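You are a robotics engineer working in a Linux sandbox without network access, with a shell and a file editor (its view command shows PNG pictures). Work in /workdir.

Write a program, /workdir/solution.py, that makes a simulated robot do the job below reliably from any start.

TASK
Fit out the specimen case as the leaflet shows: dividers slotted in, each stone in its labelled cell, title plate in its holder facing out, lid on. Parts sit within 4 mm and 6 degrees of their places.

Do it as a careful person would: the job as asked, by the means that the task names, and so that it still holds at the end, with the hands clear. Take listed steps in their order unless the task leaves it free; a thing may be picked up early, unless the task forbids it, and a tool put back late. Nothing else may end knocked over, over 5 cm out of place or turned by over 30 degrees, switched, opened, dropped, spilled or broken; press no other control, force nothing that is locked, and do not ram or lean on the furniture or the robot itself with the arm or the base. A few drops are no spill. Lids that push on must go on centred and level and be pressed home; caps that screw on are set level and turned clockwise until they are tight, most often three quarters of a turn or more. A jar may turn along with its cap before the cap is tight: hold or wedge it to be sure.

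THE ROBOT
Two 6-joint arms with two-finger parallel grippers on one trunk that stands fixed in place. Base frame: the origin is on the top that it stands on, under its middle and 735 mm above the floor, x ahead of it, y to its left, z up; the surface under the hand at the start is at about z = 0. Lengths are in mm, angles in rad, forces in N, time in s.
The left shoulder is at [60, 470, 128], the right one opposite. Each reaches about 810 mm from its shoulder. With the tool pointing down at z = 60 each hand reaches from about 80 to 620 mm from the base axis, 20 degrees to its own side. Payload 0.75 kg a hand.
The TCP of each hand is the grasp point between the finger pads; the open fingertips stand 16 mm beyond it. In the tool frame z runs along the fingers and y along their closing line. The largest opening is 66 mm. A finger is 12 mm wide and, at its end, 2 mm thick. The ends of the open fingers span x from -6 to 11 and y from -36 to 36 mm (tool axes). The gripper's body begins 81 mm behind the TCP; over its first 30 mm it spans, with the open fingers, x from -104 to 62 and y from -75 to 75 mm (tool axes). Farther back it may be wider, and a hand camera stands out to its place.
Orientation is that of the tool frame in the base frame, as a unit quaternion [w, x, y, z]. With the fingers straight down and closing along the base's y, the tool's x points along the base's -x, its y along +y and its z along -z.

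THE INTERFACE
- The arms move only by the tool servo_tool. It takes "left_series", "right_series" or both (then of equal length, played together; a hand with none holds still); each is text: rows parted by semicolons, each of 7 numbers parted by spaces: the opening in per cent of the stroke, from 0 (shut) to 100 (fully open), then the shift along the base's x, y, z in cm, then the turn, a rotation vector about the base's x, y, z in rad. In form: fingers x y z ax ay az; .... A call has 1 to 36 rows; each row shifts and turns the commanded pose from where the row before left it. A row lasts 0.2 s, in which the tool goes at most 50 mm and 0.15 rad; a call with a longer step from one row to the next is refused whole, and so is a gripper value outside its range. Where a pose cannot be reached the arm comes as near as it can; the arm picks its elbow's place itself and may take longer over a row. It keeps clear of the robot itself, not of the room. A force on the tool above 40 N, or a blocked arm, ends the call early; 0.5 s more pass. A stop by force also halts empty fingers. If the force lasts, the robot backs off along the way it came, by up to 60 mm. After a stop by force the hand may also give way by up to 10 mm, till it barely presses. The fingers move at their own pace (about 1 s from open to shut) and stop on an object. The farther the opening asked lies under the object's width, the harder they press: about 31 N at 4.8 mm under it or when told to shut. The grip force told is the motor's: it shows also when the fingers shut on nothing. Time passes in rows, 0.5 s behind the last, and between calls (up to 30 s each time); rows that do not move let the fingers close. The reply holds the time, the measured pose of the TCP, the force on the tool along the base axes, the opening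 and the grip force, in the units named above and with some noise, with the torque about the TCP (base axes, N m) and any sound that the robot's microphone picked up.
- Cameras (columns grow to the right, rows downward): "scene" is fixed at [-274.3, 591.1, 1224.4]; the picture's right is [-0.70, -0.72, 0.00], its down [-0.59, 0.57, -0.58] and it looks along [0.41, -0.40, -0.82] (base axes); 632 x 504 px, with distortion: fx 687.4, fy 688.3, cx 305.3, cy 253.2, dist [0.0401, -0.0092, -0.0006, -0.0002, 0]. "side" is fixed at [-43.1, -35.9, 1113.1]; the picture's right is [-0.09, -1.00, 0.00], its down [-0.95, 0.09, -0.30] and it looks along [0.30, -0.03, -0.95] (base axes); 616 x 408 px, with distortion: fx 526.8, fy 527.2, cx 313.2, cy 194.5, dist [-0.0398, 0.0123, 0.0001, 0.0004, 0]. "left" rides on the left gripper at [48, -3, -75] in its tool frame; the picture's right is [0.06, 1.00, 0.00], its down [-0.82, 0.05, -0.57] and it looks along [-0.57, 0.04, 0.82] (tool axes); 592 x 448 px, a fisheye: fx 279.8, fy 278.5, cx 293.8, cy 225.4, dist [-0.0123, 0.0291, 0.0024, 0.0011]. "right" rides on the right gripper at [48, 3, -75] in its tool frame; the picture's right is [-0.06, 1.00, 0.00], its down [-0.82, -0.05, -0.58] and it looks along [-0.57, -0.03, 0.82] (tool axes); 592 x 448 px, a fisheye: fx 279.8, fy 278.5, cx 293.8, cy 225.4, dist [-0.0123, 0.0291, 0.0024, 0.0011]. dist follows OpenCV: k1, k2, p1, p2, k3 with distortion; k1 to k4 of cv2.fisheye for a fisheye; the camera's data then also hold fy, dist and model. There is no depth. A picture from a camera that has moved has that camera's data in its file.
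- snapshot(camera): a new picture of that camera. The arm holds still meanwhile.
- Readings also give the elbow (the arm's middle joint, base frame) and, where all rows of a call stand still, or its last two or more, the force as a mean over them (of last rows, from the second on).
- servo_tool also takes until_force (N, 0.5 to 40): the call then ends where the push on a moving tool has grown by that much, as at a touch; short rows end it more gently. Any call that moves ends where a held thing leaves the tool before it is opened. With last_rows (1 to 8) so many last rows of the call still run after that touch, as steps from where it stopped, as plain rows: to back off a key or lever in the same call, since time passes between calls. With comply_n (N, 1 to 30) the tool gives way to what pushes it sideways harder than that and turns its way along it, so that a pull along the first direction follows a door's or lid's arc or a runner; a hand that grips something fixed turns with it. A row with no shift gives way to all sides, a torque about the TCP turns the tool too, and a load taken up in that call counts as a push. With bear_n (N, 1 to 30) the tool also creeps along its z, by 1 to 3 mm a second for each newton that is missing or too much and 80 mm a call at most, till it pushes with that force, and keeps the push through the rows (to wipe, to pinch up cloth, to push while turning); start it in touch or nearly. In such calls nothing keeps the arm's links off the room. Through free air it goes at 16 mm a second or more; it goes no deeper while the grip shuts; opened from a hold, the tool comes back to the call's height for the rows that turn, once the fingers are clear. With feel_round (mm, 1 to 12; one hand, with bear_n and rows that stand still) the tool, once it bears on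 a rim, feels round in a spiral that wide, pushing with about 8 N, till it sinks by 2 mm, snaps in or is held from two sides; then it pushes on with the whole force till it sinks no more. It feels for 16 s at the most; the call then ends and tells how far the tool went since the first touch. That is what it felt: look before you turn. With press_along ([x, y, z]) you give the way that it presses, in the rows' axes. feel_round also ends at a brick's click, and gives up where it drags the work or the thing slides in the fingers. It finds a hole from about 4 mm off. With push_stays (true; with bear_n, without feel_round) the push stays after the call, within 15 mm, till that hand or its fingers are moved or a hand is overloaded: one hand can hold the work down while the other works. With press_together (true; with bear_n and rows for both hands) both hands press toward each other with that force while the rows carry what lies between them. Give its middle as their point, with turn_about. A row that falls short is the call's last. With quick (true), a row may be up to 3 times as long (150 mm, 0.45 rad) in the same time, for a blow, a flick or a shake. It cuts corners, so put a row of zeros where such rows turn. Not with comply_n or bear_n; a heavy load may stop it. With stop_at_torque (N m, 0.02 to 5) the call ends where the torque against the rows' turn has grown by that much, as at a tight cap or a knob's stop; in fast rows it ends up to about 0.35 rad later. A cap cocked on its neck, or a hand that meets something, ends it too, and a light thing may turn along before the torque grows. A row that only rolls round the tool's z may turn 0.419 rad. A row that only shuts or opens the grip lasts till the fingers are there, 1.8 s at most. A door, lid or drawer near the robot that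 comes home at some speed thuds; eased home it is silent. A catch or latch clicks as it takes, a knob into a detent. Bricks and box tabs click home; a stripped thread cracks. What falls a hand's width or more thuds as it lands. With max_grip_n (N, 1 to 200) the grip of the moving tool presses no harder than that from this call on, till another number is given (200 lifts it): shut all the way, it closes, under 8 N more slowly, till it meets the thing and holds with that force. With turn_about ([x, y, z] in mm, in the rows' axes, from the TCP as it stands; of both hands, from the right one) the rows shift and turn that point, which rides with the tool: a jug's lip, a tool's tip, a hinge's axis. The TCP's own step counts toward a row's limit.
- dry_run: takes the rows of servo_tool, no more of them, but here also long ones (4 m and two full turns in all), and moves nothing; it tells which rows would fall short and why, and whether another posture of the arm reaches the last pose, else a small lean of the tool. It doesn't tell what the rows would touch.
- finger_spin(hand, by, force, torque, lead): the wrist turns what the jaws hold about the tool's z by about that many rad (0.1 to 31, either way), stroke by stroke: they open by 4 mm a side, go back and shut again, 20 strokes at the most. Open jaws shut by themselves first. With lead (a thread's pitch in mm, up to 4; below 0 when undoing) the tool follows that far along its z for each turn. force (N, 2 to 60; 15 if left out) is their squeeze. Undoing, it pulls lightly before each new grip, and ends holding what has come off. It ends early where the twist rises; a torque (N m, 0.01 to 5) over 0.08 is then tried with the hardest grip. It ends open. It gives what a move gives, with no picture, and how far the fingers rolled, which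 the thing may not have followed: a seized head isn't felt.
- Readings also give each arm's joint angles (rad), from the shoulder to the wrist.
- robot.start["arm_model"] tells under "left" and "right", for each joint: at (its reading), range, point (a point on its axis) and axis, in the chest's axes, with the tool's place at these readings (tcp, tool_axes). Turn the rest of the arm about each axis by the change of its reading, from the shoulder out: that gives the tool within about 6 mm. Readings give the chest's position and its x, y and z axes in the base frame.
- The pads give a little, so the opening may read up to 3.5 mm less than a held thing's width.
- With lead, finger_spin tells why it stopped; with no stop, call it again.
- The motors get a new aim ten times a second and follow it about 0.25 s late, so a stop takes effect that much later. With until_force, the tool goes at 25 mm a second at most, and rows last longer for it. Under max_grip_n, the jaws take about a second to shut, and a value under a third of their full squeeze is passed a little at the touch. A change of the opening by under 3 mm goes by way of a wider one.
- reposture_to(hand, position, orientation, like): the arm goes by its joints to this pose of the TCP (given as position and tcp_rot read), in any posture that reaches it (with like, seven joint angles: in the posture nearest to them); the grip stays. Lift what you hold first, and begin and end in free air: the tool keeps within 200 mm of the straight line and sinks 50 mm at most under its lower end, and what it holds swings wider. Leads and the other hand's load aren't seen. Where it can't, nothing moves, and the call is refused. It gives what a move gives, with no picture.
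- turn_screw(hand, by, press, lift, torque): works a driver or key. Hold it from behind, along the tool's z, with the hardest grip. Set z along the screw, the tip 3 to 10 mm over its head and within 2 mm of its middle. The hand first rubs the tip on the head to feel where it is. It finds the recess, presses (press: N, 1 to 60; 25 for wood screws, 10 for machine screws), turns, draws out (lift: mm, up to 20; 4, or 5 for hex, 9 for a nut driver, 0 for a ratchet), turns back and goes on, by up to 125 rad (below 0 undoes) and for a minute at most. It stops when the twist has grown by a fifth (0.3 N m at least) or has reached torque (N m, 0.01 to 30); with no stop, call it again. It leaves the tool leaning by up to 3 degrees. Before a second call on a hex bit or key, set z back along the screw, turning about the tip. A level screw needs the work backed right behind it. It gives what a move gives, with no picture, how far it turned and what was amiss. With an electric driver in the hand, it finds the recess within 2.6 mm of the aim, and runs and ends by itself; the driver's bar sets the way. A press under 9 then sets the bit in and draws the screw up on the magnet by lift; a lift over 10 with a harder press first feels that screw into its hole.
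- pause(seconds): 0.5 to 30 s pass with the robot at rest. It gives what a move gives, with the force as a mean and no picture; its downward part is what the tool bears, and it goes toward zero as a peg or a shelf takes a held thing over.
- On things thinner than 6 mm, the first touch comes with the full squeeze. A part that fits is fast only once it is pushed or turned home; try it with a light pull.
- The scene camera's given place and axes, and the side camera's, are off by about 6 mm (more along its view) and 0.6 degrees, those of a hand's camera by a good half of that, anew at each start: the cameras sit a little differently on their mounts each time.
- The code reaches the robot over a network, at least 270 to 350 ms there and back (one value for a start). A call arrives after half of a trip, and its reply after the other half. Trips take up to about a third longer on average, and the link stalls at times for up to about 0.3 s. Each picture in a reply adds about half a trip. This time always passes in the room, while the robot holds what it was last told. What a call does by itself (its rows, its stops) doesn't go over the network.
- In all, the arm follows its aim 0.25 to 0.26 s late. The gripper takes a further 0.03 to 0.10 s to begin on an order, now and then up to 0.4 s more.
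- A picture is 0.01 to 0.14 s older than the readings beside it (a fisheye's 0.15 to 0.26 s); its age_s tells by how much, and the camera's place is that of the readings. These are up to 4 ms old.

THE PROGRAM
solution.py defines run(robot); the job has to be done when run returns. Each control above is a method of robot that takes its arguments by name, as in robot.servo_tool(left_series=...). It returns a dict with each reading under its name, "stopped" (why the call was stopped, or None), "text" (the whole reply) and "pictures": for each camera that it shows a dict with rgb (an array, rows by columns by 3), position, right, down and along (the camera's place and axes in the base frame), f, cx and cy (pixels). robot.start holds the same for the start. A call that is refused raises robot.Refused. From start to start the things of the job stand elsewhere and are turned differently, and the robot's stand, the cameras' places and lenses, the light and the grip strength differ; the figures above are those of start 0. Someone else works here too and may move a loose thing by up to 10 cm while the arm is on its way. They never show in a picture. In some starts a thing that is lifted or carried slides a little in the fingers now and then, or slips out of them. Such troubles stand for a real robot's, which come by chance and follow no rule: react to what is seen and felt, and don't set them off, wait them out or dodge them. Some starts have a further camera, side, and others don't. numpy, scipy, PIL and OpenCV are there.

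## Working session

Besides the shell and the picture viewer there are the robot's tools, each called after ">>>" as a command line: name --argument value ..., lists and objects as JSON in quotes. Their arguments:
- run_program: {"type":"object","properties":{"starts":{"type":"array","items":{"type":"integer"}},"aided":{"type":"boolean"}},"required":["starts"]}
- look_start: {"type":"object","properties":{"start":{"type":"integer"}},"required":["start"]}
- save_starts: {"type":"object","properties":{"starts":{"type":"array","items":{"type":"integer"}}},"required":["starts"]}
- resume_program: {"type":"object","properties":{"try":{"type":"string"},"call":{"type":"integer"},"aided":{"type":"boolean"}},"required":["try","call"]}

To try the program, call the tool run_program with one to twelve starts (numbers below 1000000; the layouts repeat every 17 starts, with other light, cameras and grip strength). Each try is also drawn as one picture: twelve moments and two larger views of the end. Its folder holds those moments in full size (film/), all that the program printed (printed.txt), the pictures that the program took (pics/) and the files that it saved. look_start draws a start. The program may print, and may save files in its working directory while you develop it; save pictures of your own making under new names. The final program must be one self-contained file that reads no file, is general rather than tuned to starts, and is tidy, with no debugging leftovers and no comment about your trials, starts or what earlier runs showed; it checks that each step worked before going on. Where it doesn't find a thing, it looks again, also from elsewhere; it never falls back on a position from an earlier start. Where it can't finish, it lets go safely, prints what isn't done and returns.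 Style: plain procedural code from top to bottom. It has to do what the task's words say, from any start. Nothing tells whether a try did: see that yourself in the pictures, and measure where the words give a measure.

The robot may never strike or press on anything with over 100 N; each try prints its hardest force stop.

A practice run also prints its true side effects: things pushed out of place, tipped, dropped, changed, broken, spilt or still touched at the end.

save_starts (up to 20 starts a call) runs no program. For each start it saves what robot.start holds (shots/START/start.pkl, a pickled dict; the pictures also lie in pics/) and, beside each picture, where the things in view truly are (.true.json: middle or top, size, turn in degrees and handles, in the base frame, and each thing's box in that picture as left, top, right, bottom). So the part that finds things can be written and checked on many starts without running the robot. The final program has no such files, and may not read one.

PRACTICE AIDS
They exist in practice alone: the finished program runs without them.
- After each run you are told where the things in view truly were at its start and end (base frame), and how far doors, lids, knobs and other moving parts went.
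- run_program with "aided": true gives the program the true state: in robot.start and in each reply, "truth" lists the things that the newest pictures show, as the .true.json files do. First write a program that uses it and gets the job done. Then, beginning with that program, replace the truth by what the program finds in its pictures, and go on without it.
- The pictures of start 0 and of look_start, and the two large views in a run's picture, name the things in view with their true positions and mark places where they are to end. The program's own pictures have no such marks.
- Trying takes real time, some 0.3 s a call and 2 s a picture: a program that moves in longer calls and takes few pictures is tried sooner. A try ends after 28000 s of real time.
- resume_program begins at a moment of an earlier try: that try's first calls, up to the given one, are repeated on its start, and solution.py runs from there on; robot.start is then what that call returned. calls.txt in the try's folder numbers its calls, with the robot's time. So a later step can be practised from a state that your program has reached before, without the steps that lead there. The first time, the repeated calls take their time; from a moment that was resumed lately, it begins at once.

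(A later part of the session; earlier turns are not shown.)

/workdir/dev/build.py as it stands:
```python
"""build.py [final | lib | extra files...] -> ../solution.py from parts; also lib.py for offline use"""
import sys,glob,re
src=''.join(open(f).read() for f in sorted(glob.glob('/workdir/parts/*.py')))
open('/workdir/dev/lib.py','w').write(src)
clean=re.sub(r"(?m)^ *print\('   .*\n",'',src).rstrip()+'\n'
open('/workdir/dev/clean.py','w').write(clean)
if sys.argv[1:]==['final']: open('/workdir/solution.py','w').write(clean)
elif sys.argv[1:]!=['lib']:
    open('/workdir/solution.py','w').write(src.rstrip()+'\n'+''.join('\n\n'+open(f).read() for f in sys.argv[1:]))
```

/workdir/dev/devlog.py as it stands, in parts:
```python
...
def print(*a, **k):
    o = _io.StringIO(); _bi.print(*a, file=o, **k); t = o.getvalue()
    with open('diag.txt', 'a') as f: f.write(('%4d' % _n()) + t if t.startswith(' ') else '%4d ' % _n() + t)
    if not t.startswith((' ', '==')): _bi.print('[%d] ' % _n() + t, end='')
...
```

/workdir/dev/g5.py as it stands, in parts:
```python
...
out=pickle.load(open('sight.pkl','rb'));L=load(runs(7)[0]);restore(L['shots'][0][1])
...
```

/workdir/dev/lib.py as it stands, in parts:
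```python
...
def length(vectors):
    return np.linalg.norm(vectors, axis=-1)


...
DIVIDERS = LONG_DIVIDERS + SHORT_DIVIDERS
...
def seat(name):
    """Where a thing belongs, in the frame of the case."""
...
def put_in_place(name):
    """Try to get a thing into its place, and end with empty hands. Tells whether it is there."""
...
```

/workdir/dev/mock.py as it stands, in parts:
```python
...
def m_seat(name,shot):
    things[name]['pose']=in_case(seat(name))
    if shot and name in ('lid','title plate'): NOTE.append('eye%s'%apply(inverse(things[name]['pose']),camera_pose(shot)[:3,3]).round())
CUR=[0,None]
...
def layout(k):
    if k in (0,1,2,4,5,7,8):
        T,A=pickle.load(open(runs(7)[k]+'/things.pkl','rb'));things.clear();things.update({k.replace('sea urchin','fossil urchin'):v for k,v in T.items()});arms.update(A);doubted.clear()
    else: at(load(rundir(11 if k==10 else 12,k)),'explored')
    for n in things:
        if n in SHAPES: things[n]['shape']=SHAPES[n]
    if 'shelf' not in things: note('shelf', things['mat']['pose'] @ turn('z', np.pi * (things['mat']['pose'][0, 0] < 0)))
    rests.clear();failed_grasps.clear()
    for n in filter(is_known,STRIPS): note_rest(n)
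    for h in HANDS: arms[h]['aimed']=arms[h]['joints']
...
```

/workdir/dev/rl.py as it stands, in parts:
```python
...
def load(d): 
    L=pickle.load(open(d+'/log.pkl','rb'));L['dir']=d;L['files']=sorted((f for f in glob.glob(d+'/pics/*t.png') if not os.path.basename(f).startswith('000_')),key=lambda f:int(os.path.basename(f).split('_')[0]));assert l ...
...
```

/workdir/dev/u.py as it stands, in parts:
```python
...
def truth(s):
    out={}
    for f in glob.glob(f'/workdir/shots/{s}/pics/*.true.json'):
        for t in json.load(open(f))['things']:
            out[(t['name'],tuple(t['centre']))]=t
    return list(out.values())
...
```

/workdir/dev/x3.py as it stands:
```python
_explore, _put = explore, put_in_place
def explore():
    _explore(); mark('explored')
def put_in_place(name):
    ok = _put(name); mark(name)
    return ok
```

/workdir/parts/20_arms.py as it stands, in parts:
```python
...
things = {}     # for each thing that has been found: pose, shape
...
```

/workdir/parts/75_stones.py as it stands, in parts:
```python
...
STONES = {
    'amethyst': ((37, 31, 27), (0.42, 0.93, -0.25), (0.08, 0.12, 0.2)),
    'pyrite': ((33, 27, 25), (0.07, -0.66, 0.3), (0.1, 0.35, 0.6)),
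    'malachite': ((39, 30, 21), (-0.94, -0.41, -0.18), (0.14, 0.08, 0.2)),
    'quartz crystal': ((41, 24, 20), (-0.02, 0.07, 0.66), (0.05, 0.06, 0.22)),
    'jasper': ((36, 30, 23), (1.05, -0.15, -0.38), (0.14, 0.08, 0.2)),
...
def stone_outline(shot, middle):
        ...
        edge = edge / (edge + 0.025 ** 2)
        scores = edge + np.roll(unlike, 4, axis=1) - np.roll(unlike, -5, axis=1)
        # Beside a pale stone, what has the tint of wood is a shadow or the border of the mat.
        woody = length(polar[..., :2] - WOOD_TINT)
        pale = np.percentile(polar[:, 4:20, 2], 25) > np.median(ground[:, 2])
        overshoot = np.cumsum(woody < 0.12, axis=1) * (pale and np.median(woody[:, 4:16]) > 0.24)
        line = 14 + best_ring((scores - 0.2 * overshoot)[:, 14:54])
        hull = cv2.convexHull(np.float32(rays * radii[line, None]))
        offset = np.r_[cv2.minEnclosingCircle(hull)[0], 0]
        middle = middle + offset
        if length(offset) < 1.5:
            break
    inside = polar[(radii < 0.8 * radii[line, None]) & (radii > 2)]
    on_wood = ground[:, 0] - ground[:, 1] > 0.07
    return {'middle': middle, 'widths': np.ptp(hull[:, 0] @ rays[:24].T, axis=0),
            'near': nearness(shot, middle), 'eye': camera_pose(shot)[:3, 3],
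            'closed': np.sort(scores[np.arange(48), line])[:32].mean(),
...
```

```bash
cd /workdir/dev; export OMP_NUM_THREADS=1; sed -i 's/cv2.minEnclosingCircle(hull)\[0\]/cv2.minAreaRect(hull)[0]/' ../parts/75_stones.py; python build.py lib; (python k13.py | egrep "pyr|quartz c|urch|junk";python k19.py /tmp/k13.pkl | head -4; cat > k21.py <<'E'
from k13 import *
for f in sys.argv[1:]:
    R=pickle.load(open(f,'rb'));E={};rows=[]
    for r in R:
        if r['kind']!='conf': continue
        T=[t for t in u.truth(int(r['run'].split('start')[-1])%17) if r['nm'] in t['name']]
        if not T: continue
        o=r['o'];c=np.array(T[0]['centre']);m=o['eye']+(o['middle']-o['eye'])*(c[2]-o['eye'][2])/(o['middle'][2]-o['eye'][2])
        if length(m-c)<12: rows.append((r['run'],r['nm'],(m-c)[:2],np.radians(T[0]['yaw'])))
    for run,nm,d,y in rows:
        d=d-np.median([x[2] for x in rows if x[0]==run],axis=0)
        E.setdefault(nm,[]).append((length(d),d@(np.cos(y),np.sin(y)),d@(-np.sin(y),np.cos(y))))
    print(f)
    for k,v in E.items(): v=np.array(v);print('  %-15s'%k,len(v),np.percentile(v[:,0],(50,90,100)).round(1),v[:,1:].mean(0).round(1),v[:,1:].std(0).round(1))
E
python k21.py /tmp/k13_centroid.pkl /tmp/k13.pkl) > /tmp/o1 & 
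sed -i 's/rests.clear();failed_grasps.clear()/rests.clear();failed_grasps.clear();set_down.clear()/' mock.py; cat > m5.py <<'E'
from mock import *
for k in sys.argv[1:]:
    layout(int(k));out=[]
    for n in DIVIDERS: m_seat(n,0);things[n]['seat']=seat(n)
    for name in STONES:
        if name not in things: continue
        CUR[:]=0,name;o=io.StringIO()
        with contextlib.redirect_stdout(o): ok=put_in_place(name)
        t=o.getvalue().splitlines();g=[l.split()[1][0].upper() for l in t if l.startswith('   grip')];a=[l.split()[-1] for l in t if l.startswith('   at [')]
        out.append('%s%s:%s%s'%(name[:3],''.join(g),a and round(float(a[-1])),'' if ok else ' FAIL'))
    print(k,*out,flush=True)
E
python m5.py 0 1 2 3 4 5 6 7; wait; cat /tmp/o1
```

```text
0 ameRL:1 pyrR:4 malR:4 quaR:1 jasRL:1 ammRL:7 sodR:1 obsR:7 rosR:4 fosR:7 carR:1
1 ameRL:1 pyrRL:1 malL:1 quaR:1 jasRL:1 ammRL:7 sodR:4 sulR:4 obsRL:4 rosR:7 fosR:4 carR:4
2 ameRL:1 pyrRL:1 malR:4 quaR:1 jasRL:1 ammL:4 sodR:4 sulR:4 obsL:4 rosR:7 fosR:4 carR:4
3 ameR:1 pyrR:4 malL:4 quaL:4 jasR:1 ammR:4 sodR:4 sulR:4 obsR:4 rosR:1 fosR:7 carR:4
4 ameRL:1 pyrL:4 malR:4 quaR:1 jasRL:1 ammRL:7 sodR:4 sulR:1 obsRL:4 rosR:7 fosR:4 carR:4
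5 ameRL:1 pyrL:1 malR:7 quaR:1 jasRL:1 ammL:7 sodR:1 sulR:4 obsRL:4 rosL:7 fosL:4 carR:4
6 ameL:1 pyrRL:1 malL:1 quaRL:1 jasR:4 ammRL:4 sodR:7 sulL:4 obsL:4 rosR:1 fosR:7 carL:4
7 ameRL:1 pyrRL:1 malR:7 quaR:1 jasRL:1 ammRL:7 sodL:1 sulR:4 obsRL:4 rosR:7 fosR:4 carR:4
pyrite          188 m50/90/98 [3. 5. 7.] >5: 18 wrong 45 sq [0.03  0.041 0.064 0.074 0.079] maxrank 9
quartz crystal  162 m50/90/98 [0.1 1.2 2.1] >5: 0 wrong 5 sq [0.027 0.031 0.036 0.043 0.047] maxrank 10
fossil urchin   153 m50/90/98 [ 0.6  3.8 16.9] >5: 12 wrong 9 sq [0.001 0.003 0.007 0.018 0.028] maxrank 13
junk 2955 [(2, np.int64(1)), (3, np.int64(2)), (4, np.int64(5)), (5, np.int64(17)), (7, np.int64(106)), (9, np.int64(290))]
/tmp/k13.pkl
  [(-0.0, 't12', 'amethy'), (1.6, '105', 'pyrite'), (1.7, '110', 'fossil'), (2.0, 'rt9', 'pyrite'), (2.8, '111', 'pyrite'), (2.8, '111', 'sulphu'), (3.0, 'rt9', 'sulphu'), (3.2, '100', 'pyrite'), (3.2, '100', 'sulphu')] true max [4.9 5.2 6.3 8. ] junk [6.3 6.8 6.8 6.9] 8
  [(-0.0, '118', 'fossil'), (-0.0, 't12', 'amethy'), (-0.0, 't16', 'fossil'), (0.2, '110', 'fossil'), (2.2, '102', 'obsidi'), (2.2, 't14', 'pyrite'), (2.2, 't14', 'sulphu'), (2.3, 't15', 'ammoni'), (2.6, '104', 'pyrite')] true max [7.8 8.  8.  8. ] junk [4.1 6.1 6.2 6.4] 10
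  conf [4.9 5.  5.1 5.2 5.4 5.6 5.6 6.1]
/tmp/k13_centroid.pkl
  amethyst        35 [ 2.7  4.3 10.7] [ 0.1 -1.3] [2.3 2. ]
  pyrite          38 [1.3 2.5 2.9] [-0.3 -0.1] [1.1 1.1]
  malachite       27 [1.  2.2 2.8] [0.1 0.1] [1.1 0.9]
  quartz crystal  27 [4.5 7.4 8.3] [-4.7 -0.4] [1.8 1.2]
  jasper          34 [0.5 2.  3.8] [-0.1  0.3] [0.6 0.9]
  ammonite        27 [1.1 1.6 2.7] [0.2 0.1] [0.8 0.9]
  sodalite        27 [1.3 2.2 2.7] [ 0.8 -0.3] [0.7 1. ]
  sulphur         27 [1.7 3.3 4. ] [1.  0.5] [1.2 1.2]
  obsidian        34 [0.6 2.2 5.6] [-0.1  0. ] [1.1 1.1]
  rose quartz     34 [1.2 2.7 4.7] [-0.1  0.5] [1.1 1.3]
/tmp/k13.pkl
  amethyst        35 [ 2.4  4.2 10.9] [ 0.1 -1. ] [2.3 2.2]
  pyrite          38 [1.2 3.  4.7] [ 0.  -0.1] [1.3 1.4]
  malachite       27 [0.9 2.2 3. ] [0.1 0.1] [1.  0.9]
  quartz crystal  27 [2.6 6.3 7. ] [-2.9 -0.4] [2.2 1.1]
  jasper          34 [0.5 2.  4. ] [-0.2  0.3] [0.6 0.9]
  ammonite        27 [0.9 1.9 2.7] [0.2 0.2] [0.8 0.9]
  sodalite        27 [1.4 2.5 3. ] [ 1.1 -0.3] [0.8 1. ]
  sulphur         27 [1.  3.2 4.2] [0.6 0.1] [1.3 1.2]
  obsidian        34 [0.8 2.3 5.1] [-0.1 -0. ] [1.3 1. ]
  rose quartz     34 [1.6 3.  5.3] [0.  0.7] [1.1 1.6]/workdir/dev/mock.py:13: RuntimeWarning: invalid value encountered in arccos
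  if not o: NOTE.append('%s%s'%(hand[0],np.round(np.r_[(inverse(things[n]['pose'])@tool_pose(hand)@[3,0,16,1])[0],np.degrees(np.arccos(-tool_pose(hand)[2,2]))]).astype(int)))
/workdir/dev/mock.py:13: RuntimeWarning: invalid value encountered in cast
  if not o: NOTE.append('%s%s'%(hand[0],np.round(np.r_[(inverse(things[n]['pose'])@tool_pose(hand)@[3,0,16,1])[0],np.degrees(np.arccos(-tool_pose(hand)[2,2]))]).astype(int)))
```

```bash
cd /workdir/dev; export OMP_NUM_THREADS=1; sed -i 's/cv2.minAreaRect(hull)\[0\]/cv2.minEnclosingCircle(hull)[0]/' ../parts/75_stones.py; python build.py x3.py devlog.py; python -m py_compile ../solution.py && grep -n "minEnclosing\|set_down" ../solution.py
```

```text
119:set_down = set()  # the things that have been left on the table on the way to their places
1245:        offset = np.r_[cv2.minEnclosingCircle(hull)[0], 0]
1766:                detour = PASSING_COST + (4 if name in STONES and name not in set_down else 20)
1968:    set_down.add(name)
```

>>> run_program --starts '[127,128,129,130,133,134,136,139,142,148]'

```text
start 127: the program ran to its end; ended at 1557 s after 647 calls; force stops 0; side effects: none; picture: runs/019_start127/film.png
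truly, at the start (base frame, mm): specimen case middle [397.0, -50.0, 35.0], turned -90.0 degrees; short divider middle [520.0, -350.0, 22.0], turned -90.0 degrees; short divider middle [480.0, -350.0, 22.0], turned -90.0 degrees; short divider middle [440.0, -350.0, 22.0], turned -90.0 degrees; long divider middle [250.0, 245.0, 22.0], turned -90.0 degrees; long divider middle [305.0, 245.0, 22.0], turned -90.0 degrees; amethyst cluster middle [137.0, -112.0, 14.0], turned -102.0 degrees; pyrite cube middle [446.0, -228.0, 22.0], turned -86.0 degrees; malachite pebble middle [100.0, -282.0, 11.0], turned -83.0 degrees; quartz crystal middle [207.0, -271.0, 10.0], turned -95.0 degrees; jasper pebble middle [231.0, -547.0, 12.0], turned -37.0 degrees; fossil ammonite middle [161.0, -187.0, 8.0], turned -60.0 degrees; sodalite stone middle [378.0, -310.0, 22.0], turned -168.0 degrees; sulphur lump middle [248.0, -11.0, 22.0], turned -172.0 degrees; obsidian stone middle [399.0, -378.0, 20.0], turned 32.0 degrees; rose quartz middle [676.0, -310.0, 13.0], turned 4.0 degrees
truly, at the end (base frame, mm): specimen case middle [397.0, -50.0, 35.0], turned -90.0 degrees; short divider middle [400.0, -50.0, 32.0], turned 0.0 degrees; short divider middle [400.0, 12.0, 32.0], turned 0.0 degrees; short divider middle [400.0, -111.0, 32.0], turned 0.0 degrees; long divider middle [431.0, -50.0, 32.0], turned 90.0 degrees; long divider middle [369.0, -50.0, 32.0], turned 90.0 degrees; amethyst cluster middle [460.0, 40.0, 33.0], turned -84.0 degrees; pyrite cube middle [459.0, -20.0, 32.0], turned -136.0 degrees; malachite pebble middle [463.0, -81.0, 30.0], turned -175.0 degrees; quartz crystal middle [459.0, -146.0, 29.0], turned -90.0 degrees; jasper pebble middle [399.0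, 44.0, 31.0], turned -90.0 degrees; fossil ammonite middle [400.0, -17.0, 27.0], turned -157.0 degrees; sodalite stone middle [399.0, -83.0, 32.0], turned 161.0 degrees; sulphur lump middle [399.0, -142.0, 32.0], turned 103.0 degrees; obsidian stone middle [337.0, 45.0, 30.0], turned 26.0 degrees; rose quartz middle [334.0, -20.0, 32.0], turned -32.0 degrees
[105] first long divider: the first long divider does not go into its slots
[139] second long divider: the second long divider does not go into its slots
[284] quartz crystal: the quartz crystal has slipped out of the fingers
[302] quartz crystal: the quartz crystal has slipped out of the fingers
[323] quartz crystal: the quartz crystal has slipped out of the fingers
[342] quartz crystal: the quartz crystal has slipped out of the fingers
[360] quartz crystal: the quartz crystal has slipped out of the fingers
[381] quartz crystal: the quartz crystal has slipped out of the fingers
[402] quartz crystal: the quartz crystal has slipped out of the fingers
[422] quartz crystal: the quartz crystal has slipped out of the fingers
[562] quartz crystal: the quartz crystal has slipped out of the fingers
[609] title plate: the title plate does not go into its holder
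[647] The case is fitted out and closed.

start 128: the program ran to its end; ended at 1181 s after 464 calls; force stops 0; side effects: none; picture: runs/019_start128/film.png
truly, at the start (base frame, mm): specimen case middle [397.0, 50.0, 35.0], turned -90.0 degrees; short divider middle [520.0, -250.0, 22.0], turned -90.0 degrees; short divider middle [480.0, -250.0, 22.0], turned -90.0 degrees; short divider middle [440.0, -250.0, 22.0], turned -90.0 degrees; long divider middle [250.0, 345.0, 22.0], turned -90.0 degrees; long divider middle [305.0, 345.0, 22.0], turned -90.0 degrees; amethyst cluster middle [206.0, -29.0, 18.0], turned -178.0 degrees; pyrite cube middle [341.0, -118.0, 22.0], turned -36.0 degrees; malachite pebble middle [211.0, -287.0, 17.0], turned -22.0 degrees; quartz crystal middle [285.0, -205.0, 19.0], turned -136.0 degrees; jasper pebble middle [394.0, -451.0, 12.0], turned 157.0 degrees; fossil ammonite middle [171.0, -365.0, 8.0], turned 159.0 degrees; sodalite stone middle [161.0, 23.0, 13.0], turned -43.0 degrees; sulphur lump middle [172.0, 132.0, 13.0], turned 34.0 degrees; obsidian stone middle [94.0, -147.0, 11.0], turned -166.0 degrees; rose quartz middle [640.0, -267.0, 13.0], turned 137.0 degrees
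truly, at the end (base frame, mm): specimen case middle [397.0, 50.0, 35.0], turned -90.0 degrees; short divider middle [400.0, -12.0, 32.0], turned 0.0 degrees; short divider middle [400.0, 50.0, 32.0], turned -180.0 degrees; short divider middle [400.0, 112.0, 32.0], turned 0.0 degrees; long divider middle [431.0, 50.0, 32.0], turned 90.0 degrees; long divider middle [369.0, 50.0, 32.0], turned -90.0 degrees; amethyst cluster middle [460.0, 146.0, 33.0], turned -87.0 degrees; pyrite cube middle [458.0, 80.0, 32.0], turned 89.0 degrees; malachite pebble middle [461.0, 21.0, 30.0], turned 33.0 degrees; quartz crystal middle [460.0, -48.0, 29.0], turned -112.0 degrees; jasper pebble middle [398.0, 143.0, 31.0], turned -90.0 degrees; fossil ammonite middle [400.0, 82.0, 27.0], turned -155.0 degrees; sodalite stone middle [396.0, 20.0, 32.0], turned -21.0 degrees; sulphur lump middle [398.0, -43.0, 32.0], turned -98.0 degrees; obsidian stone middle [338.0, 143.0, 30.0], turned -173.0 degrees; rose quartz middle [337.0, 77.0, 32.0], turned -74.0 degrees
[464] The case is fitted out and closed.

start 129: the program ran to its end; ended at 1289 s after 498 calls; force stops 0; side effects: none; picture: runs/019_start129/film.png
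truly, at the start (base frame, mm): specimen case middle [397.0, 50.0, 35.0], turned -90.0 degrees; short divider middle [520.0, -250.0, 22.0], turned -90.0 degrees; short divider middle [480.0, -250.0, 22.0], turned -90.0 degrees; short divider middle [440.0, -250.0, 22.0], turned -90.0 degrees; long divider middle [250.0, 345.0, 22.0], turned -90.0 degrees; long divider middle [305.0, 345.0, 22.0], turned -90.0 degrees; amethyst cluster middle [119.0, -278.0, 14.0], turned -149.0 degrees; pyrite cube middle [184.0, -339.0, 13.0], turned 156.0 degrees; malachite pebble middle [189.0, 63.0, 11.0], turned -145.0 degrees; quartz crystal middle [144.0, -100.0, 10.0], turned 161.0 degrees; jasper pebble middle [258.0, -450.0, 12.0], turned 49.0 degrees; fossil ammonite middle [151.0, -38.0, 8.0], turned 72.0 degrees; sodalite stone middle [378.0, -210.0, 22.0], turned -168.0 degrees; sulphur lump middle [367.0, -141.0, 22.0], turned -101.0 degrees; obsidian stone middle [249.0, -231.0, 20.0], turned 173.0 degrees; rose quartz middle [353.0, -468.0, 13.0], turned -109.0 degrees
truly, at the end (base frame, mm): specimen case middle [395.0, 49.0, 35.0], turned -89.0 degrees; short divider middle [399.0, 49.0, 32.0], turned -179.0 degrees; short divider middle [398.0, 111.0, 32.0], turned 1.0 degrees; short divider middle [399.0, -13.0, 32.0], turned 1.0 degrees; long divider middle [430.0, 50.0, 32.0], turned 91.0 degrees; long divider middle [368.0, 49.0, 32.0], turned -89.0 degrees; amethyst cluster middle [458.0, 143.0, 33.0], turned -86.0 degrees; pyrite cube middle [456.0, 80.0, 32.0], turned -179.0 degrees; malachite pebble middle [459.0, 18.0, 30.0], turned 140.0 degrees; quartz crystal middle [459.0, -39.0, 29.0], turned 91.0 degrees; jasper pebble middle [395.0, 143.0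, 31.0], turned 94.0 degrees; fossil ammonite middle [398.0, 79.0, 27.0], turned 134.0 degrees; sodalite stone middle [393.0, 17.0, 32.0], turned 71.0 degrees; sulphur lump middle [400.0, -44.0, 32.0], turned -79.0 degrees; obsidian stone middle [334.0, 140.0, 30.0], turned 143.0 degrees; rose quartz middle [335.0, 79.0, 32.0], turned 119.0 degrees
[123] second long divider: the second long divider does not go into its slots
[246] pyrite: the fingers did not close on the pyrite
[498] The case is fitted out and closed.

start 130: the program ran to its end; ended at 1352 s after 513 calls; force stops 0; side effects: none; picture: runs/019_start130/film.png
truly, at the start (base frame, mm): specimen case middle [397.0, 50.0, 35.0], turned -90.0 degrees; short divider middle [520.0, -250.0, 22.0], turned -90.0 degrees; short divider middle [480.0, -250.0, 22.0], turned -90.0 degrees; short divider middle [440.0, -250.0, 22.0], turned -90.0 degrees; long divider middle [250.0, 345.0, 22.0], turned -90.0 degrees; long divider middle [305.0, 345.0, 22.0], turned -90.0 degrees; amethyst cluster middle [64.0, -229.0, 14.0], turned -177.0 degrees; pyrite cube middle [143.0, -13.0, 13.0], turned 34.0 degrees; malachite pebble middle [244.0, 74.0, 20.0], turned -149.0 degrees; quartz crystal middle [626.0, -202.0, 10.0], turned 90.0 degrees; jasper pebble middle [618.0, -276.0, 12.0], turned 142.0 degrees; fossil ammonite middle [383.0, -150.0, 17.0], turned -160.0 degrees; sodalite stone middle [378.0, -210.0, 22.0], turned -168.0 degrees; sulphur lump middle [112.0, -99.0, 13.0], turned -12.0 degrees; obsidian stone middle [148.0, -359.0, 11.0], turned -15.0 degrees; rose quartz middle [306.0, -437.0, 13.0], turned -110.0 degrees
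truly, at the end (base frame, mm): specimen case middle [396.0, 49.0, 35.0], turned -90.0 degrees; short divider middle [400.0, -12.0, 32.0], turned 0.0 degrees; short divider middle [399.0, 49.0, 32.0], turned -180.0 degrees; short divider middle [399.0, 111.0, 32.0], turned 0.0 degrees; long divider middle [431.0, 50.0, 32.0], turned -90.0 degrees; long divider middle [369.0, 49.0, 32.0], turned -90.0 degrees; amethyst cluster middle [459.0, 143.0, 33.0], turned -94.0 degrees; pyrite cube middle [461.0, 82.0, 32.0], turned -1.0 degrees; malachite pebble middle [459.0, 20.0, 30.0], turned -180.0 degrees; quartz crystal middle [456.0, -43.0, 29.0], turned -6.0 degrees; jasper pebble middle [399.0, 144.0, 31.0], turned -91.0 degrees; fossil ammonite middle [397.0, 81.0, 27.0], turned -97.0 degrees; sodalite stone middle [397.0, 18.0, 32.0], turned 50.0 degrees; sulphur lump middle [400.0, -45.0, 32.0], turned -82.0 degrees; obsidian stone middle [334.0, 143.0, 30.0], turned 2.0 degrees; rose quartz middle [333.0, 80.0, 32.0], turned -49.0 degrees
[229] pyrite: the pyrite has slipped out of the fingers
[485] lid: the fingers did not close on the lid
[513] The case is fitted out and closed.

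start 133: the program ran to its end; ended at 1319 s after 522 calls; force stops 0; side effects: none; picture: runs/019_start133/film.png
truly, at the start (base frame, mm): specimen case middle [397.0, 50.0, 35.0], turned -90.0 degrees; short divider middle [520.0, -250.0, 22.0], turned -90.0 degrees; short divider middle [480.0, -250.0, 22.0], turned -90.0 degrees; short divider middle [440.0, -250.0, 22.0], turned -90.0 degrees; long divider middle [250.0, 345.0, 22.0], turned -90.0 degrees; long divider middle [305.0, 345.0, 22.0], turned -90.0 degrees; amethyst cluster middle [373.0, -442.0, 14.0], turned 40.0 degrees; pyrite cube middle [400.0, -281.0, 22.0], turned 72.0 degrees; malachite pebble middle [141.0, -31.0, 11.0], turned -4.0 degrees; quartz crystal middle [160.0, -204.0, 10.0], turned 146.0 degrees; jasper pebble middle [317.0, -200.0, 21.0], turned 139.0 degrees; fossil ammonite middle [386.0, -207.0, 17.0], turned 129.0 degrees; sodalite stone middle [158.0, -310.0, 13.0], turned 11.0 degrees; sulphur lump middle [282.0, -137.0, 22.0], turned 103.0 degrees; obsidian stone middle [150.0, -131.0, 11.0], turned -114.0 degrees; rose quartz middle [288.0, -449.0, 13.0], turned -115.0 degrees
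truly, at the end (base frame, mm): specimen case middle [396.0, 50.0, 35.0], turned -90.0 degrees; short divider middle [400.0, -12.0, 32.0], turned 0.0 degrees; short divider middle [400.0, 112.0, 32.0], turned 0.0 degrees; short divider middle [400.0, 50.0, 32.0], turned -180.0 degrees; long divider middle [431.0, 50.0, 32.0], turned 90.0 degrees; long divider middle [369.0, 50.0, 32.0], turned -90.0 degrees; amethyst cluster middle [459.0, 142.0, 33.0], turned 95.0 degrees; pyrite cube middle [460.0, 83.0, 32.0], turned 0.0 degrees; malachite pebble middle [460.0, 19.0, 30.0], turned 130.0 degrees; quartz crystal middle [461.0, -39.0, 29.0], turned 91.0 degrees; jasper pebble middle [397.0, 143.0, 31.0], turned -87.0 degrees; fossil ammonite middle [398.0, 81.0, 27.0], turned -66.0 degrees; sodalite stone middle [398.0, 18.0, 32.0], turned -102.0 degrees; sulphur lump middle [398.0, -42.0, 32.0], turned 100.0 degrees; obsidian stone middle [336.0, 143.0, 30.0], turned 143.0 degrees; rose quartz middle [335.0, 80.0, 32.0], turned 95.0 degrees
[205] amethyst: the amethyst has slipped out of the fingers
[243] amethyst: the amethyst has slipped out of the fingers
[260] amethyst: the fingers did not close on the amethyst
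[522] The case is fitted out and closed.

start 134: the program ran to its end; ended at 1217 s after 480 calls; force stops 0; side effects: none; picture: runs/019_start134/film.png
truly, at the start (base frame, mm): specimen case middle [397.0, -50.0, 35.0], turned -90.0 degrees; short divider middle [520.0, -350.0, 22.0], turned -90.0 degrees; short divider middle [480.0, -350.0, 22.0], turned -90.0 degrees; short divider middle [440.0, -350.0, 22.0], turned -90.0 degrees; long divider middle [250.0, 245.0, 22.0], turned -90.0 degrees; long divider middle [305.0, 245.0, 22.0], turned -90.0 degrees; amethyst cluster middle [414.0, -545.0, 14.0], turned 73.0 degrees; pyrite cube middle [231.0, -241.0, 22.0], turned 14.0 degrees; malachite pebble middle [236.0, -38.0, 20.0], turned 0.0 degrees; quartz crystal middle [110.0, -288.0, 10.0], turned 174.0 degrees; jasper pebble middle [396.0, -457.0, 21.0], turned -34.0 degrees; fossil ammonite middle [123.0, 18.0, 8.0], turned -120.0 degrees; sodalite stone middle [378.0, -310.0, 22.0], turned -168.0 degrees; sulphur lump middle [570.0, -320.0, 13.0], turned 145.0 degrees; obsidian stone middle [299.0, -308.0, 20.0], turned 156.0 degrees; rose quartz middle [515.0, -477.0, 22.0], turned -75.0 degrees
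truly, at the end (base frame, mm): specimen case middle [396.0, -51.0, 35.0], turned -90.0 degrees; short divider middle [399.0, -112.0, 32.0], turned 0.0 degrees; short divider middle [399.0, -51.0, 32.0], turned 0.0 degrees; short divider middle [399.0, 12.0, 32.0], turned 0.0 degrees; long divider middle [430.0, -50.0, 32.0], turned 90.0 degrees; long divider middle [368.0, -51.0, 32.0], turned -90.0 degrees; amethyst cluster middle [461.0, 38.0, 33.0], turned -85.0 degrees; pyrite cube middle [460.0, -18.0, 32.0], turned 43.0 degrees; malachite pebble middle [460.0, -82.0, 30.0], turned 1.0 degrees; quartz crystal middle [459.0, -139.0, 29.0], turned 91.0 degrees; jasper pebble middle [396.0, 41.0, 31.0], turned -134.0 degrees; fossil ammonite middle [397.0, -22.0, 27.0], turned -121.0 degrees; sodalite stone middle [399.0, -82.0, 32.0], turned 162.0 degrees; sulphur lump middle [400.0, -144.0, 32.0], turned 153.0 degrees; obsidian stone middle [334.0, 48.0, 30.0], turned -39.0 degrees; rose quartz middle [336.0, -21.0, 32.0], turned 15.0 degrees
[186] third short divider: the third short divider does not go into its slots
[210] amethyst: the amethyst has slipped out of the fingers
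[442] title plate: the title plate does not go into its holder
[480] The case is fitted out and closed.

start 136: the program ran to its end; ended at 1258 s after 468 calls; force stops 0; side effects: none; picture: runs/019_start136/film.png
truly, at the start (base frame, mm): specimen case middle [397.0, 0.0, 35.0], turned -90.0 degrees; short divider middle [520.0, -300.0, 22.0], turned -90.0 degrees; short divider middle [480.0, -300.0, 22.0], turned -90.0 degrees; short divider middle [440.0, -300.0, 22.0], turned -90.0 degrees; long divider middle [250.0, 295.0, 22.0], turned -90.0 degrees; long divider middle [305.0, 295.0, 22.0], turned -90.0 degrees; amethyst cluster middle [227.0, -268.0, 23.0], turned -27.0 degrees; pyrite cube middle [429.0, -516.0, 13.0], turned -108.0 degrees; malachite pebble middle [393.0, -181.0, 20.0], turned 89.0 degrees; quartz crystal middle [171.0, -3.0, 10.0], turned -170.0 degrees; jasper pebble middle [296.0, -396.0, 21.0], turned -148.0 degrees; fossil ammonite middle [242.0, -517.0, 8.0], turned -178.0 degrees; sodalite stone middle [378.0, -260.0, 22.0], turned -168.0 degrees; sulphur lump middle [235.0, 1.0, 22.0], turned -3.0 degrees; obsidian stone middle [130.0, -205.0, 11.0], turned -28.0 degrees; rose quartz middle [115.0, -344.0, 13.0], turned 49.0 degrees
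truly, at the end (base frame, mm): specimen case middle [397.0, 0.0, 35.0], turned -90.0 degrees; short divider middle [400.0, -62.0, 32.0], turned 0.0 degrees; short divider middle [400.0, 0.0, 32.0], turned 0.0 degrees; short divider middle [400.0, 62.0, 32.0], turned 0.0 degrees; long divider middle [431.0, 0.0, 32.0], turned 90.0 degrees; long divider middle [370.0, 0.0, 32.0], turned -90.0 degrees; amethyst cluster middle [461.0, 92.0, 33.0], turned 88.0 degrees; pyrite cube middle [460.0, 32.0, 32.0], turned 21.0 degrees; malachite pebble middle [460.0, -31.0, 30.0], turned -175.0 degrees; quartz crystal middle [461.0, -90.0, 29.0], turned 91.0 degrees; jasper pebble middle [400.0, 92.0, 31.0], turned -88.0 degrees; fossil ammonite middle [399.0, 31.0, 27.0], turned -84.0 degrees; sodalite stone middle [398.0, -32.0, 32.0], turned 161.0 degrees; sulphur lump middle [401.0, -92.0, 32.0], turned -72.0 degrees; obsidian stone middle [336.0, 96.0, 30.0], turned 110.0 degrees; rose quartz middle [337.0, 31.0, 32.0], turned 172.0 degrees
[427] title plate: the title plate does not go into its holder
[468] The case is fitted out and closed.

start 139: the program ran to its end; ended at 1095 s after 431 calls; force stops 0; side effects: none; picture: runs/019_start139/film.png
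truly, at the start (base frame, mm): specimen case middle [402.0, -115.0, 35.0], turned -4.0 degrees; short divider middle [520.0, -350.0, 22.0], turned -90.0 degrees; short divider middle [480.0, -350.0, 22.0], turned -90.0 degrees; short divider middle [440.0, -350.0, 22.0], turned -90.0 degrees; long divider middle [250.0, 245.0, 22.0], turned -90.0 degrees; long divider middle [305.0, 245.0, 22.0], turned -90.0 degrees; amethyst cluster middle [179.0, -185.0, 14.0], turned -31.0 degrees; pyrite cube middle [207.0, -448.0, 17.0], turned -119.0 degrees; malachite pebble middle [150.0, -114.0, 11.0], turned -108.0 degrees; quartz crystal middle [164.0, 49.0, 10.0], turned -40.0 degrees; jasper pebble middle [389.0, -412.0, 21.0], turned -149.0 degrees; fossil ammonite middle [214.0, -380.0, 15.0], turned -111.0 degrees; sodalite stone middle [159.0, -334.0, 13.0], turned -92.0 degrees; sulphur lump middle [579.0, -376.0, 13.0], turned -62.0 degrees; obsidian stone middle [366.0, -539.0, 11.0], turned 165.0 degrees; rose quartz middle [392.0, -266.0, 22.0], turned 72.0 degrees
truly, at the end (base frame, mm): specimen case middle [402.0, -115.0, 35.0], turned -4.0 degrees; short divider middle [464.0, -116.0, 32.0], turned -94.0 degrees; short divider middle [340.0, -108.0, 32.0], turned -94.0 degrees; short divider middle [402.0, -112.0, 32.0], turned -94.0 degrees; long divider middle [404.0, -81.0, 32.0], turned 176.0 degrees; long divider middle [400.0, -143.0, 32.0], turned 176.0 degrees; amethyst cluster middle [315.0, -45.0, 33.0], turned -3.0 degrees; pyrite cube middle [375.0, -55.0, 32.0], turned 164.0 degrees; malachite pebble middle [436.0, -55.0, 30.0], turned 91.0 degrees; quartz crystal middle [497.0, -59.0, 29.0], turned -114.0 degrees; jasper pebble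 middle [310.0, -106.0, 31.0], turned 175.0 degrees; fossil ammonite middle [374.0, -111.0, 27.0], turned -109.0 degrees; sodalite stone middle [433.0, -115.0, 32.0], turned -2.0 degrees; sulphur lump middle [494.0, -117.0, 32.0], turned -122.0 degrees; obsidian stone middle [305.0, -167.0, 30.0], turned -86.0 degrees; rose quartz middle [366.0, -174.0, 32.0], turned 101.0 degrees
[253] jasper: the fingers did not close on the jasper
[431] The case is fitted out and closed.

start 142: the program ran to its end; ended at 1139 s after 437 calls; force stops 0; side effects: none; picture: runs/019_start142/film.png
truly, at the start (base frame, mm): specimen case middle [353.0, 90.0, 35.0], turned -5.0 degrees; short divider middle [470.0, -250.0, 22.0], turned -90.0 degrees; short divider middle [430.0, -250.0, 22.0], turned -90.0 degrees; short divider middle [390.0, -250.0, 22.0], turned -90.0 degrees; long divider middle [200.0, 345.0, 22.0], turned -90.0 degrees; long divider middle [255.0, 345.0, 22.0], turned -90.0 degrees; amethyst cluster middle [256.0, -66.0, 23.0], turned -161.0 degrees; pyrite cube middle [324.0, -144.0, 22.0], turned 43.0 degrees; malachite pebble middle [105.0, 65.0, 11.0], turned -10.0 degrees; quartz crystal middle [265.0, -437.0, 10.0], turned 156.0 degrees; jasper pebble middle [404.0, -92.0, 21.0], turned -1.0 degrees; fossil ammonite middle [195.0, -206.0, 17.0], turned 122.0 degrees; sodalite stone middle [328.0, -210.0, 22.0], turned -168.0 degrees; sulphur lump middle [66.0, 159.0, 13.0], turned -162.0 degrees; obsidian stone middle [175.0, 43.0, 20.0], turned -22.0 degrees; rose quartz middle [127.0, -325.0, 13.0], turned 151.0 degrees
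truly, at the end (base frame, mm): specimen case middle [353.0, 90.0, 35.0], turned -5.0 degrees; short divider middle [353.0, 93.0, 32.0], turned -95.0 degrees; short divider middle [415.0, 88.0, 32.0], turned -95.0 degrees; short divider middle [292.0, 98.0, 32.0], turned -95.0 degrees; long divider middle [351.0, 62.0, 32.0], turned 175.0 degrees; long divider middle [356.0, 124.0, 32.0], turned -5.0 degrees; amethyst cluster middle [265.0, 161.0, 33.0], turned -175.0 degrees; pyrite cube middle [328.0, 159.0, 32.0], turned 85.0 degrees; malachite pebble middle [389.0, 150.0, 30.0], turned 89.0 degrees; quartz crystal middle [448.0, 145.0, 29.0], turned 176.0 degrees; jasper pebble middle [261.0, 102.0, 31.0], turned -74.0 degrees; fossil ammonite middle [321.0, 95.0, 27.0], turned -1.0 degrees; sodalite stone middle [384.0, 89.0, 32.0], turned 65.0 degrees; sulphur lump middle [444.0, 85.0, 32.0], turned -153.0 degrees; obsidian stone middle [258.0, 38.0, 30.0], turned -98.0 degrees; rose quartz middle [316.0, 32.0, 32.0], turned -33.0 degrees
[437] The case is fitted out and closed.

start 148: the program ran to its end; ended at 1384 s after 542 calls; force stops 0; side effects: none; picture: runs/019_start148/film.png
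truly, at the start (base frame, mm): specimen case middle [397.0, 50.0, 35.0], turned -90.0 degrees; short divider middle [520.0, -250.0, 22.0], turned -90.0 degrees; short divider middle [480.0, -250.0, 22.0], turned -90.0 degrees; short divider middle [440.0, -250.0, 22.0], turned -90.0 degrees; long divider middle [250.0, 345.0, 22.0], turned -90.0 degrees; long divider middle [305.0, 345.0, 22.0], turned -90.0 degrees; amethyst cluster middle [181.0, -443.0, 14.0], turned -93.0 degrees; pyrite cube middle [140.0, -372.0, 13.0], turned -6.0 degrees; malachite pebble middle [582.0, -319.0, 11.0], turned -85.0 degrees; quartz crystal middle [167.0, 100.0, 10.0], turned 50.0 degrees; jasper pebble middle [204.0, -361.0, 16.0], turned 21.0 degrees; fossil ammonite middle [171.0, -201.0, 8.0], turned -56.0 degrees; sodalite stone middle [378.0, -210.0, 22.0], turned -168.0 degrees; sulphur lump middle [263.0, -353.0, 22.0], turned 58.0 degrees; obsidian stone middle [359.0, -408.0, 11.0], turned -85.0 degrees; rose quartz middle [95.0, -175.0, 13.0], turned -122.0 degrees
truly, at the end (base frame, mm): specimen case middle [396.0, 49.0, 35.0], turned -90.0 degrees; short divider middle [400.0, -12.0, 32.0], turned 0.0 degrees; short divider middle [399.0, 111.0, 32.0], turned 0.0 degrees; short divider middle [400.0, 49.0, 32.0], turned -180.0 degrees; long divider middle [431.0, 50.0, 32.0], turned 90.0 degrees; long divider middle [369.0, 49.0, 32.0], turned -90.0 degrees; amethyst cluster middle [461.0, 141.0, 33.0], turned -84.0 degrees; pyrite cube middle [460.0, 81.0, 32.0], turned -88.0 degrees; malachite pebble middle [461.0, 18.0, 30.0], turned -37.0 degrees; quartz crystal middle [460.0, -41.0, 29.0], turned 89.0 degrees; jasper pebble middle [399.0, 143.0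, 31.0], turned -87.0 degrees; fossil ammonite middle [396.0, 83.0, 27.0], turned 7.0 degrees; sodalite stone middle [399.0, 19.0, 32.0], turned 93.0 degrees; sulphur lump middle [399.0, -44.0, 32.0], turned 95.0 degrees; obsidian stone middle [338.0, 143.0, 30.0], turned 6.0 degrees; rose quartz middle [336.0, 81.0, 32.0], turned -143.0 degrees
[116] second long divider: the second long divider does not go into its slots
[128] second long divider: the second long divider does not go into its slots
[137] second long divider: the second long divider does not go into its slots
[399] sulphur: the sulphur has slipped out of the fingers
[542] The case is fitted out and closed.
```

```bash
cd /workdir/runs; awk '($1>=278 && $1<=345) || ($1>=555 && $1<=590)' 019_start127/diag.txt | cut -c1-150 | grep -v "seat "; cd ../dev; OMP_NUM_THREADS=1 python g8.py 19 2>/dev/null| egrep "slipped|close|^[0-9]+ [0-9]+ "|cut -c1-170; cat v.py q1.py
```

```text
 279   confirm quartz crystal 0.0
 279   options [(15.4, 'right', 53, False), (18.1, 'right', 53, True), (10.7, 'right', 44, False), (11.4, 'right', 33, False)]
 282   at grasp [-0.4 -0.8  0.3 -0.1  0.2  0.2]
 283   grip right quartz crystal 24.2 17.0
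 284   [284] stopped: stopped in row 4 (right hand): the held thing left the tool; the commanded pose is now the measured one
 284 quartz crystal: the quartz crystal has slipped out of the fingers
 297   quartz crystal 1.7 next 8.0/0.0 [ 202. -267.   10.]
 297   options [(14.3, 'right', 51, False), (16.7, 'right', 51, True), (11.1, 'right', 44, False), (11.6, 'right', 33, False)]
 299   confirm quartz crystal 0.0
 299   options [(15.4, 'right', 53, False), (17.8, 'right', 53, True), (10.7, 'right', 44, False), (11.3, 'right', 33, False)]
 300   at grasp [-0.1 -1.3  0.4 -0.3  0.1 -0.4]
 301   grip right quartz crystal 24.1 15.8
 302   [302] stopped: stopped in row 3 (right hand): the held thing left the tool; the commanded pose is now the measured one
 302 quartz crystal: the quartz crystal has slipped out of the fingers
 317   quartz crystal 1.6 next 8.0/0.0 [ 201. -266.   10.]
 317   options [(14.2, 'right', 49, False), (16.5, 'right', 49, True), (11.2, 'right', 44, False), (11.6, 'right', 33, False)]
 319   confirm quartz crystal -0.0
 319   options [(14.9, 'right', 53, False), (17.9, 'right', 53, True), (10.6, 'right', 44, False), (11.3, 'right', 33, False)]
 321   at grasp [-0.8  0.7  0.5  0.2  0.  -0.3]
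 322   grip right quartz crystal 23.7 16.6
 323   [323] stopped: stopped in row 4 (right hand): the held thing left the tool; the commanded pose is now the measured one
 323 quartz crystal: the quartz crystal has slipped out of the fingers
 336   quartz crystal 1.6 next 8.0/0.0 [ 201. -266.   10.]
 336   options [(14.3, 'right', 50, False), (16.5, 'right', 50, True), (11.2, 'right', 44, False), (11.6, 'right', 33, False)]
 338   confirm quartz crystal -0.0
 338   options [(15.1, 'right', 53, False), (18.1, 'right', 53, True), (10.6, 'right', 44, False), (11.3, 'right', 33, False)]
 340   at grasp [-1.4  0.2 -0.1 -0.1 -0.  -0.2]
 341   grip right quartz crystal 24.0 17.6
 342   [342] stopped: stopped in row 4 (right hand): the held thing left the tool; the commanded pose is now the measured one
 342 quartz crystal: the quartz crystal has slipped out of the fingers
 557   quartz crystal 1.1 next 8.0/0.0 [ 200. -263.   10.]
 557   options [(14.3, 'right', 51, False), (16.4, 'right', 51, True), (11.2, 'right', 44, False), (11.6, 'right', 33, False)]
 559   confirm quartz crystal 0.1
 559   options [(15.4, 'right', 54, False), (17.7, 'right', 54, True), (10.7, 'right', 45, False), (11.4, 'right', 34, False)]
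 560   at grasp [-0.9  0.7 -0.   0.1  0.1  0. ]
 561   grip right quartz crystal 24.5 16.6
 562   [562] stopped: stopped in row 4 (right hand): the held thing left the tool; the commanded pose is now the measured one
 562 quartz crystal: the quartz crystal has slipped out of the fingers
 575   quartz crystal 1.6 next 8.0/0.0 [ 202. -262.   10.]
 575   options [(14.3, 'right', 51, False), (16.7, 'right', 51, True), (11.2, 'right', 44, False), (11.6, 'right', 33, False)]
 577   confirm quartz crystal -0.0
 577   options [(15.2, 'right', 53, False), (18.1, 'right', 53, True), (10.7, 'right', 44, False), (11.3, 'right', 33, False)]
 579   at grasp [-0.5  0.5 -1.   0.4  0.1 -0.2]
 580   grip right quartz crystal 23.8 21.6
 583   confirm case 0.66 [-1.2  0.9  0.5 -0.1 -0.1  0. ]
 585   at [-1.2 -0.2  0.2 -0.1 -0.1 -0.3] 1.0
 588   aligned 0.65 [ 1.   0.3 -0.3 -0.  -0.2 -0.1]
 588   in case quartz crystal 0.94
 588 == [588] quartz crystal  (cpu 71)
 590   confirm title plate 0.6 [ 1.1 -0.4 -0.   0.   0.   0.3]
 590   title 0.16
 590   options [(3.3, 'left', 23, False), (2.1, 'right', 23, False), (4.3, 'left', 12, False), (3.1, 'right', 12, False), (4.3, 'left', 12, False), (3
019_start127 283 quartz c tilt 0 across -1.6 deep -0.7 y -0.4 extra width -0.0 24.2 17.0 [ 201. -267.   10.]  284 quartz crystal: the quartz crystal has slipped out of th
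019_start127 301 quartz c tilt 0 across -2.1 deep -0.8 y 0.0 extra width 0.0 24.1 15.8 [ 201. -266.   10.]  302 quartz crystal: the quartz crystal has slipped out of the 
019_start127 322 quartz c tilt -0 across -0.1 deep -0.9 y -0.9 extra width 0.0 23.7 16.6 [ 202. -266.   10.]  323 quartz crystal: the quartz crystal has slipped out of th
019_start127 341 quartz c tilt 0 across -0.8 deep -0.3 y -1.4 extra width 0.0 24.0 17.6 [ 202. -265.   10.]  342 quartz crystal: the quartz crystal has slipped out of the
019_start127 359 quartz c tilt 0 across -2.0 deep 0.1 y -0.4 extra width 0.0 24.2 17.4 [ 201. -265.   10.]  360 quartz crystal: the quartz crystal has slipped out of the 
019_start127 380 quartz c tilt 0 across -1.3 deep -0.9 y -0.3 extra width 0.0 23.8 16.0 [ 202. -265.   10.]  381 quartz crystal: the quartz crystal has slipped out of the
019_start127 401 quartz c tilt -0 across -0.1 deep -0.2 y -0.6 extra width 0.0 24.4 17.0 [ 200. -265.   10.]  402 quartz crystal: the quartz crystal has slipped out of th
019_start127 421 quartz c tilt -0 across -1.1 deep -1.5 y -0.9 extra width -0.0 24.8 15.8 [ 200. -263.   10.]  422 quartz crystal: the quartz crystal has slipped out of t
019_start127 561 quartz c tilt -0 across -0.1 deep -0.4 y -1.1 extra width -0.0 24.5 16.6 [ 200. -262.   10.]  562 quartz crystal: the quartz crystal has slipped out of t
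019_start129 245 pyrite tilt 36 across -1.0 deep 8.5 y 0.4 extra width -0.0 25.7 0.0 [ 186. -340.   12.]  246 pyrite: the fingers did not close on the pyrite
019_start130 227 pyrite tilt -12 across -0.7 deep 5.2 y 1.4 extra width 0.0 30.3 22.1 [142. -11.  12.]  229 pyrite: the pyrite has slipped out of the fingers
019_start133 204 amethyst tilt -0 across -0.6 deep 8.1 y -0.0 extra width 0.0 29.6 28.2 [ 372. -447.   14.]  205 amethyst: the amethyst has slipped out of the fingers
019_start133 242 amethyst tilt 0 across -1.5 deep 8.2 y 1.2 extra width 0.0 29.9 28.5 [187.  23.  14.]  243 amethyst: the amethyst has slipped out of the fingers
019_start133 259 amethyst tilt 0 across -0.2 deep 8.5 y -1.2 extra width -0.0 29.9 0.0 [165.   4.  14.]  260 amethyst: the fingers did not close on the amethyst
019_start134 209 amethyst tilt 0 across -1.9 deep 6.5 y 0.2 extra width -0.0 29.0 28.2 [ 415. -543.   14.]  210 amethyst: the amethyst has slipped out of the fingers
019_start139 252 jasper tilt 0 across -0.7 deep 7.3 y -0.5 extra width 0.0 29.5 0.0 [ 393. -412.   20.]  253 jasper: the fingers did not close on the jasper
019_start148 398 sulphur tilt -0 across -0.4 deep 7.1 y -0.4 extra width -0.0 30.5 28.4 [ 267. -353.   22.]  399 sulphur: the sulphur has slipped out of the fingers
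0 6 103 15.0
6 18 42 1.0
18 30 20 0.0
30 50 1 1.0
"""v.py run start call[,call..] [crop k]: show pictures"""
from rl import *
import sys
L=load(rundir(int(sys.argv[1]),sys.argv[2]));ims=[]
a=sys.argv[3]
calls=[s['call'] for s,_ in L['shots'] if int(a.split('-')[0])<=s['call']<=int(a.split('-')[1])] if '-' in a else map(int,a.split(','))
k=float(sys.argv[4]) if len(sys.argv)>4 else 1
for c in calls:
    i=shot_at(L,c);restore(L['shots'][i][1]);s=getshot(L,i)
    im=draw(s,[],1,.7)
    if k>1: 
        h,w=int(448/k),int(592/k);x0=294-w//2;y0=max(0,190-h//2);im=cv2.resize(im[y0:y0+h,x0:x0+w],(592,448),interpolation=cv2.INTER_CUBIC)
    if k<1: im=cv2.resize(im,None,fx=k,fy=k,interpolation=cv2.INTER_AREA)
    ims.append(cv2.putText(im,'%d %s'%(c,s['hand']),(5,20),0,.6,(255,0,255),2))
u.save('a',u.grid(ims,min(len(ims),int(3/min(k,1)) if len(ims)!=4 else 2)))
from rl import *
import sys
L=load(rundir(int(sys.argv[1]),sys.argv[2]));a,b=map(int,sys.argv[3].split('-'))
i=[k for k,(s,_) in enumerate(L['shots']) if s['call']<=a][-1];restore(L['shots'][i][1])
for c in range(a,b+1):
    n,k,r=L['calls'][c-1]
    if n=='snapshot': print(c,'snap',k);continue
    take_readings(r);h='left' if 'left_series' in k else 'right'
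    print(c,h,len(k[h+'_series'].split(';')),'T',vec(tool_pose(h)@POINTING_DOWN).round(1),'q',arms[h]['joints'],'w',r[h+'_gripper_width'],'F',r[h+'_wrist_force'],r['stopped'] or '')
```

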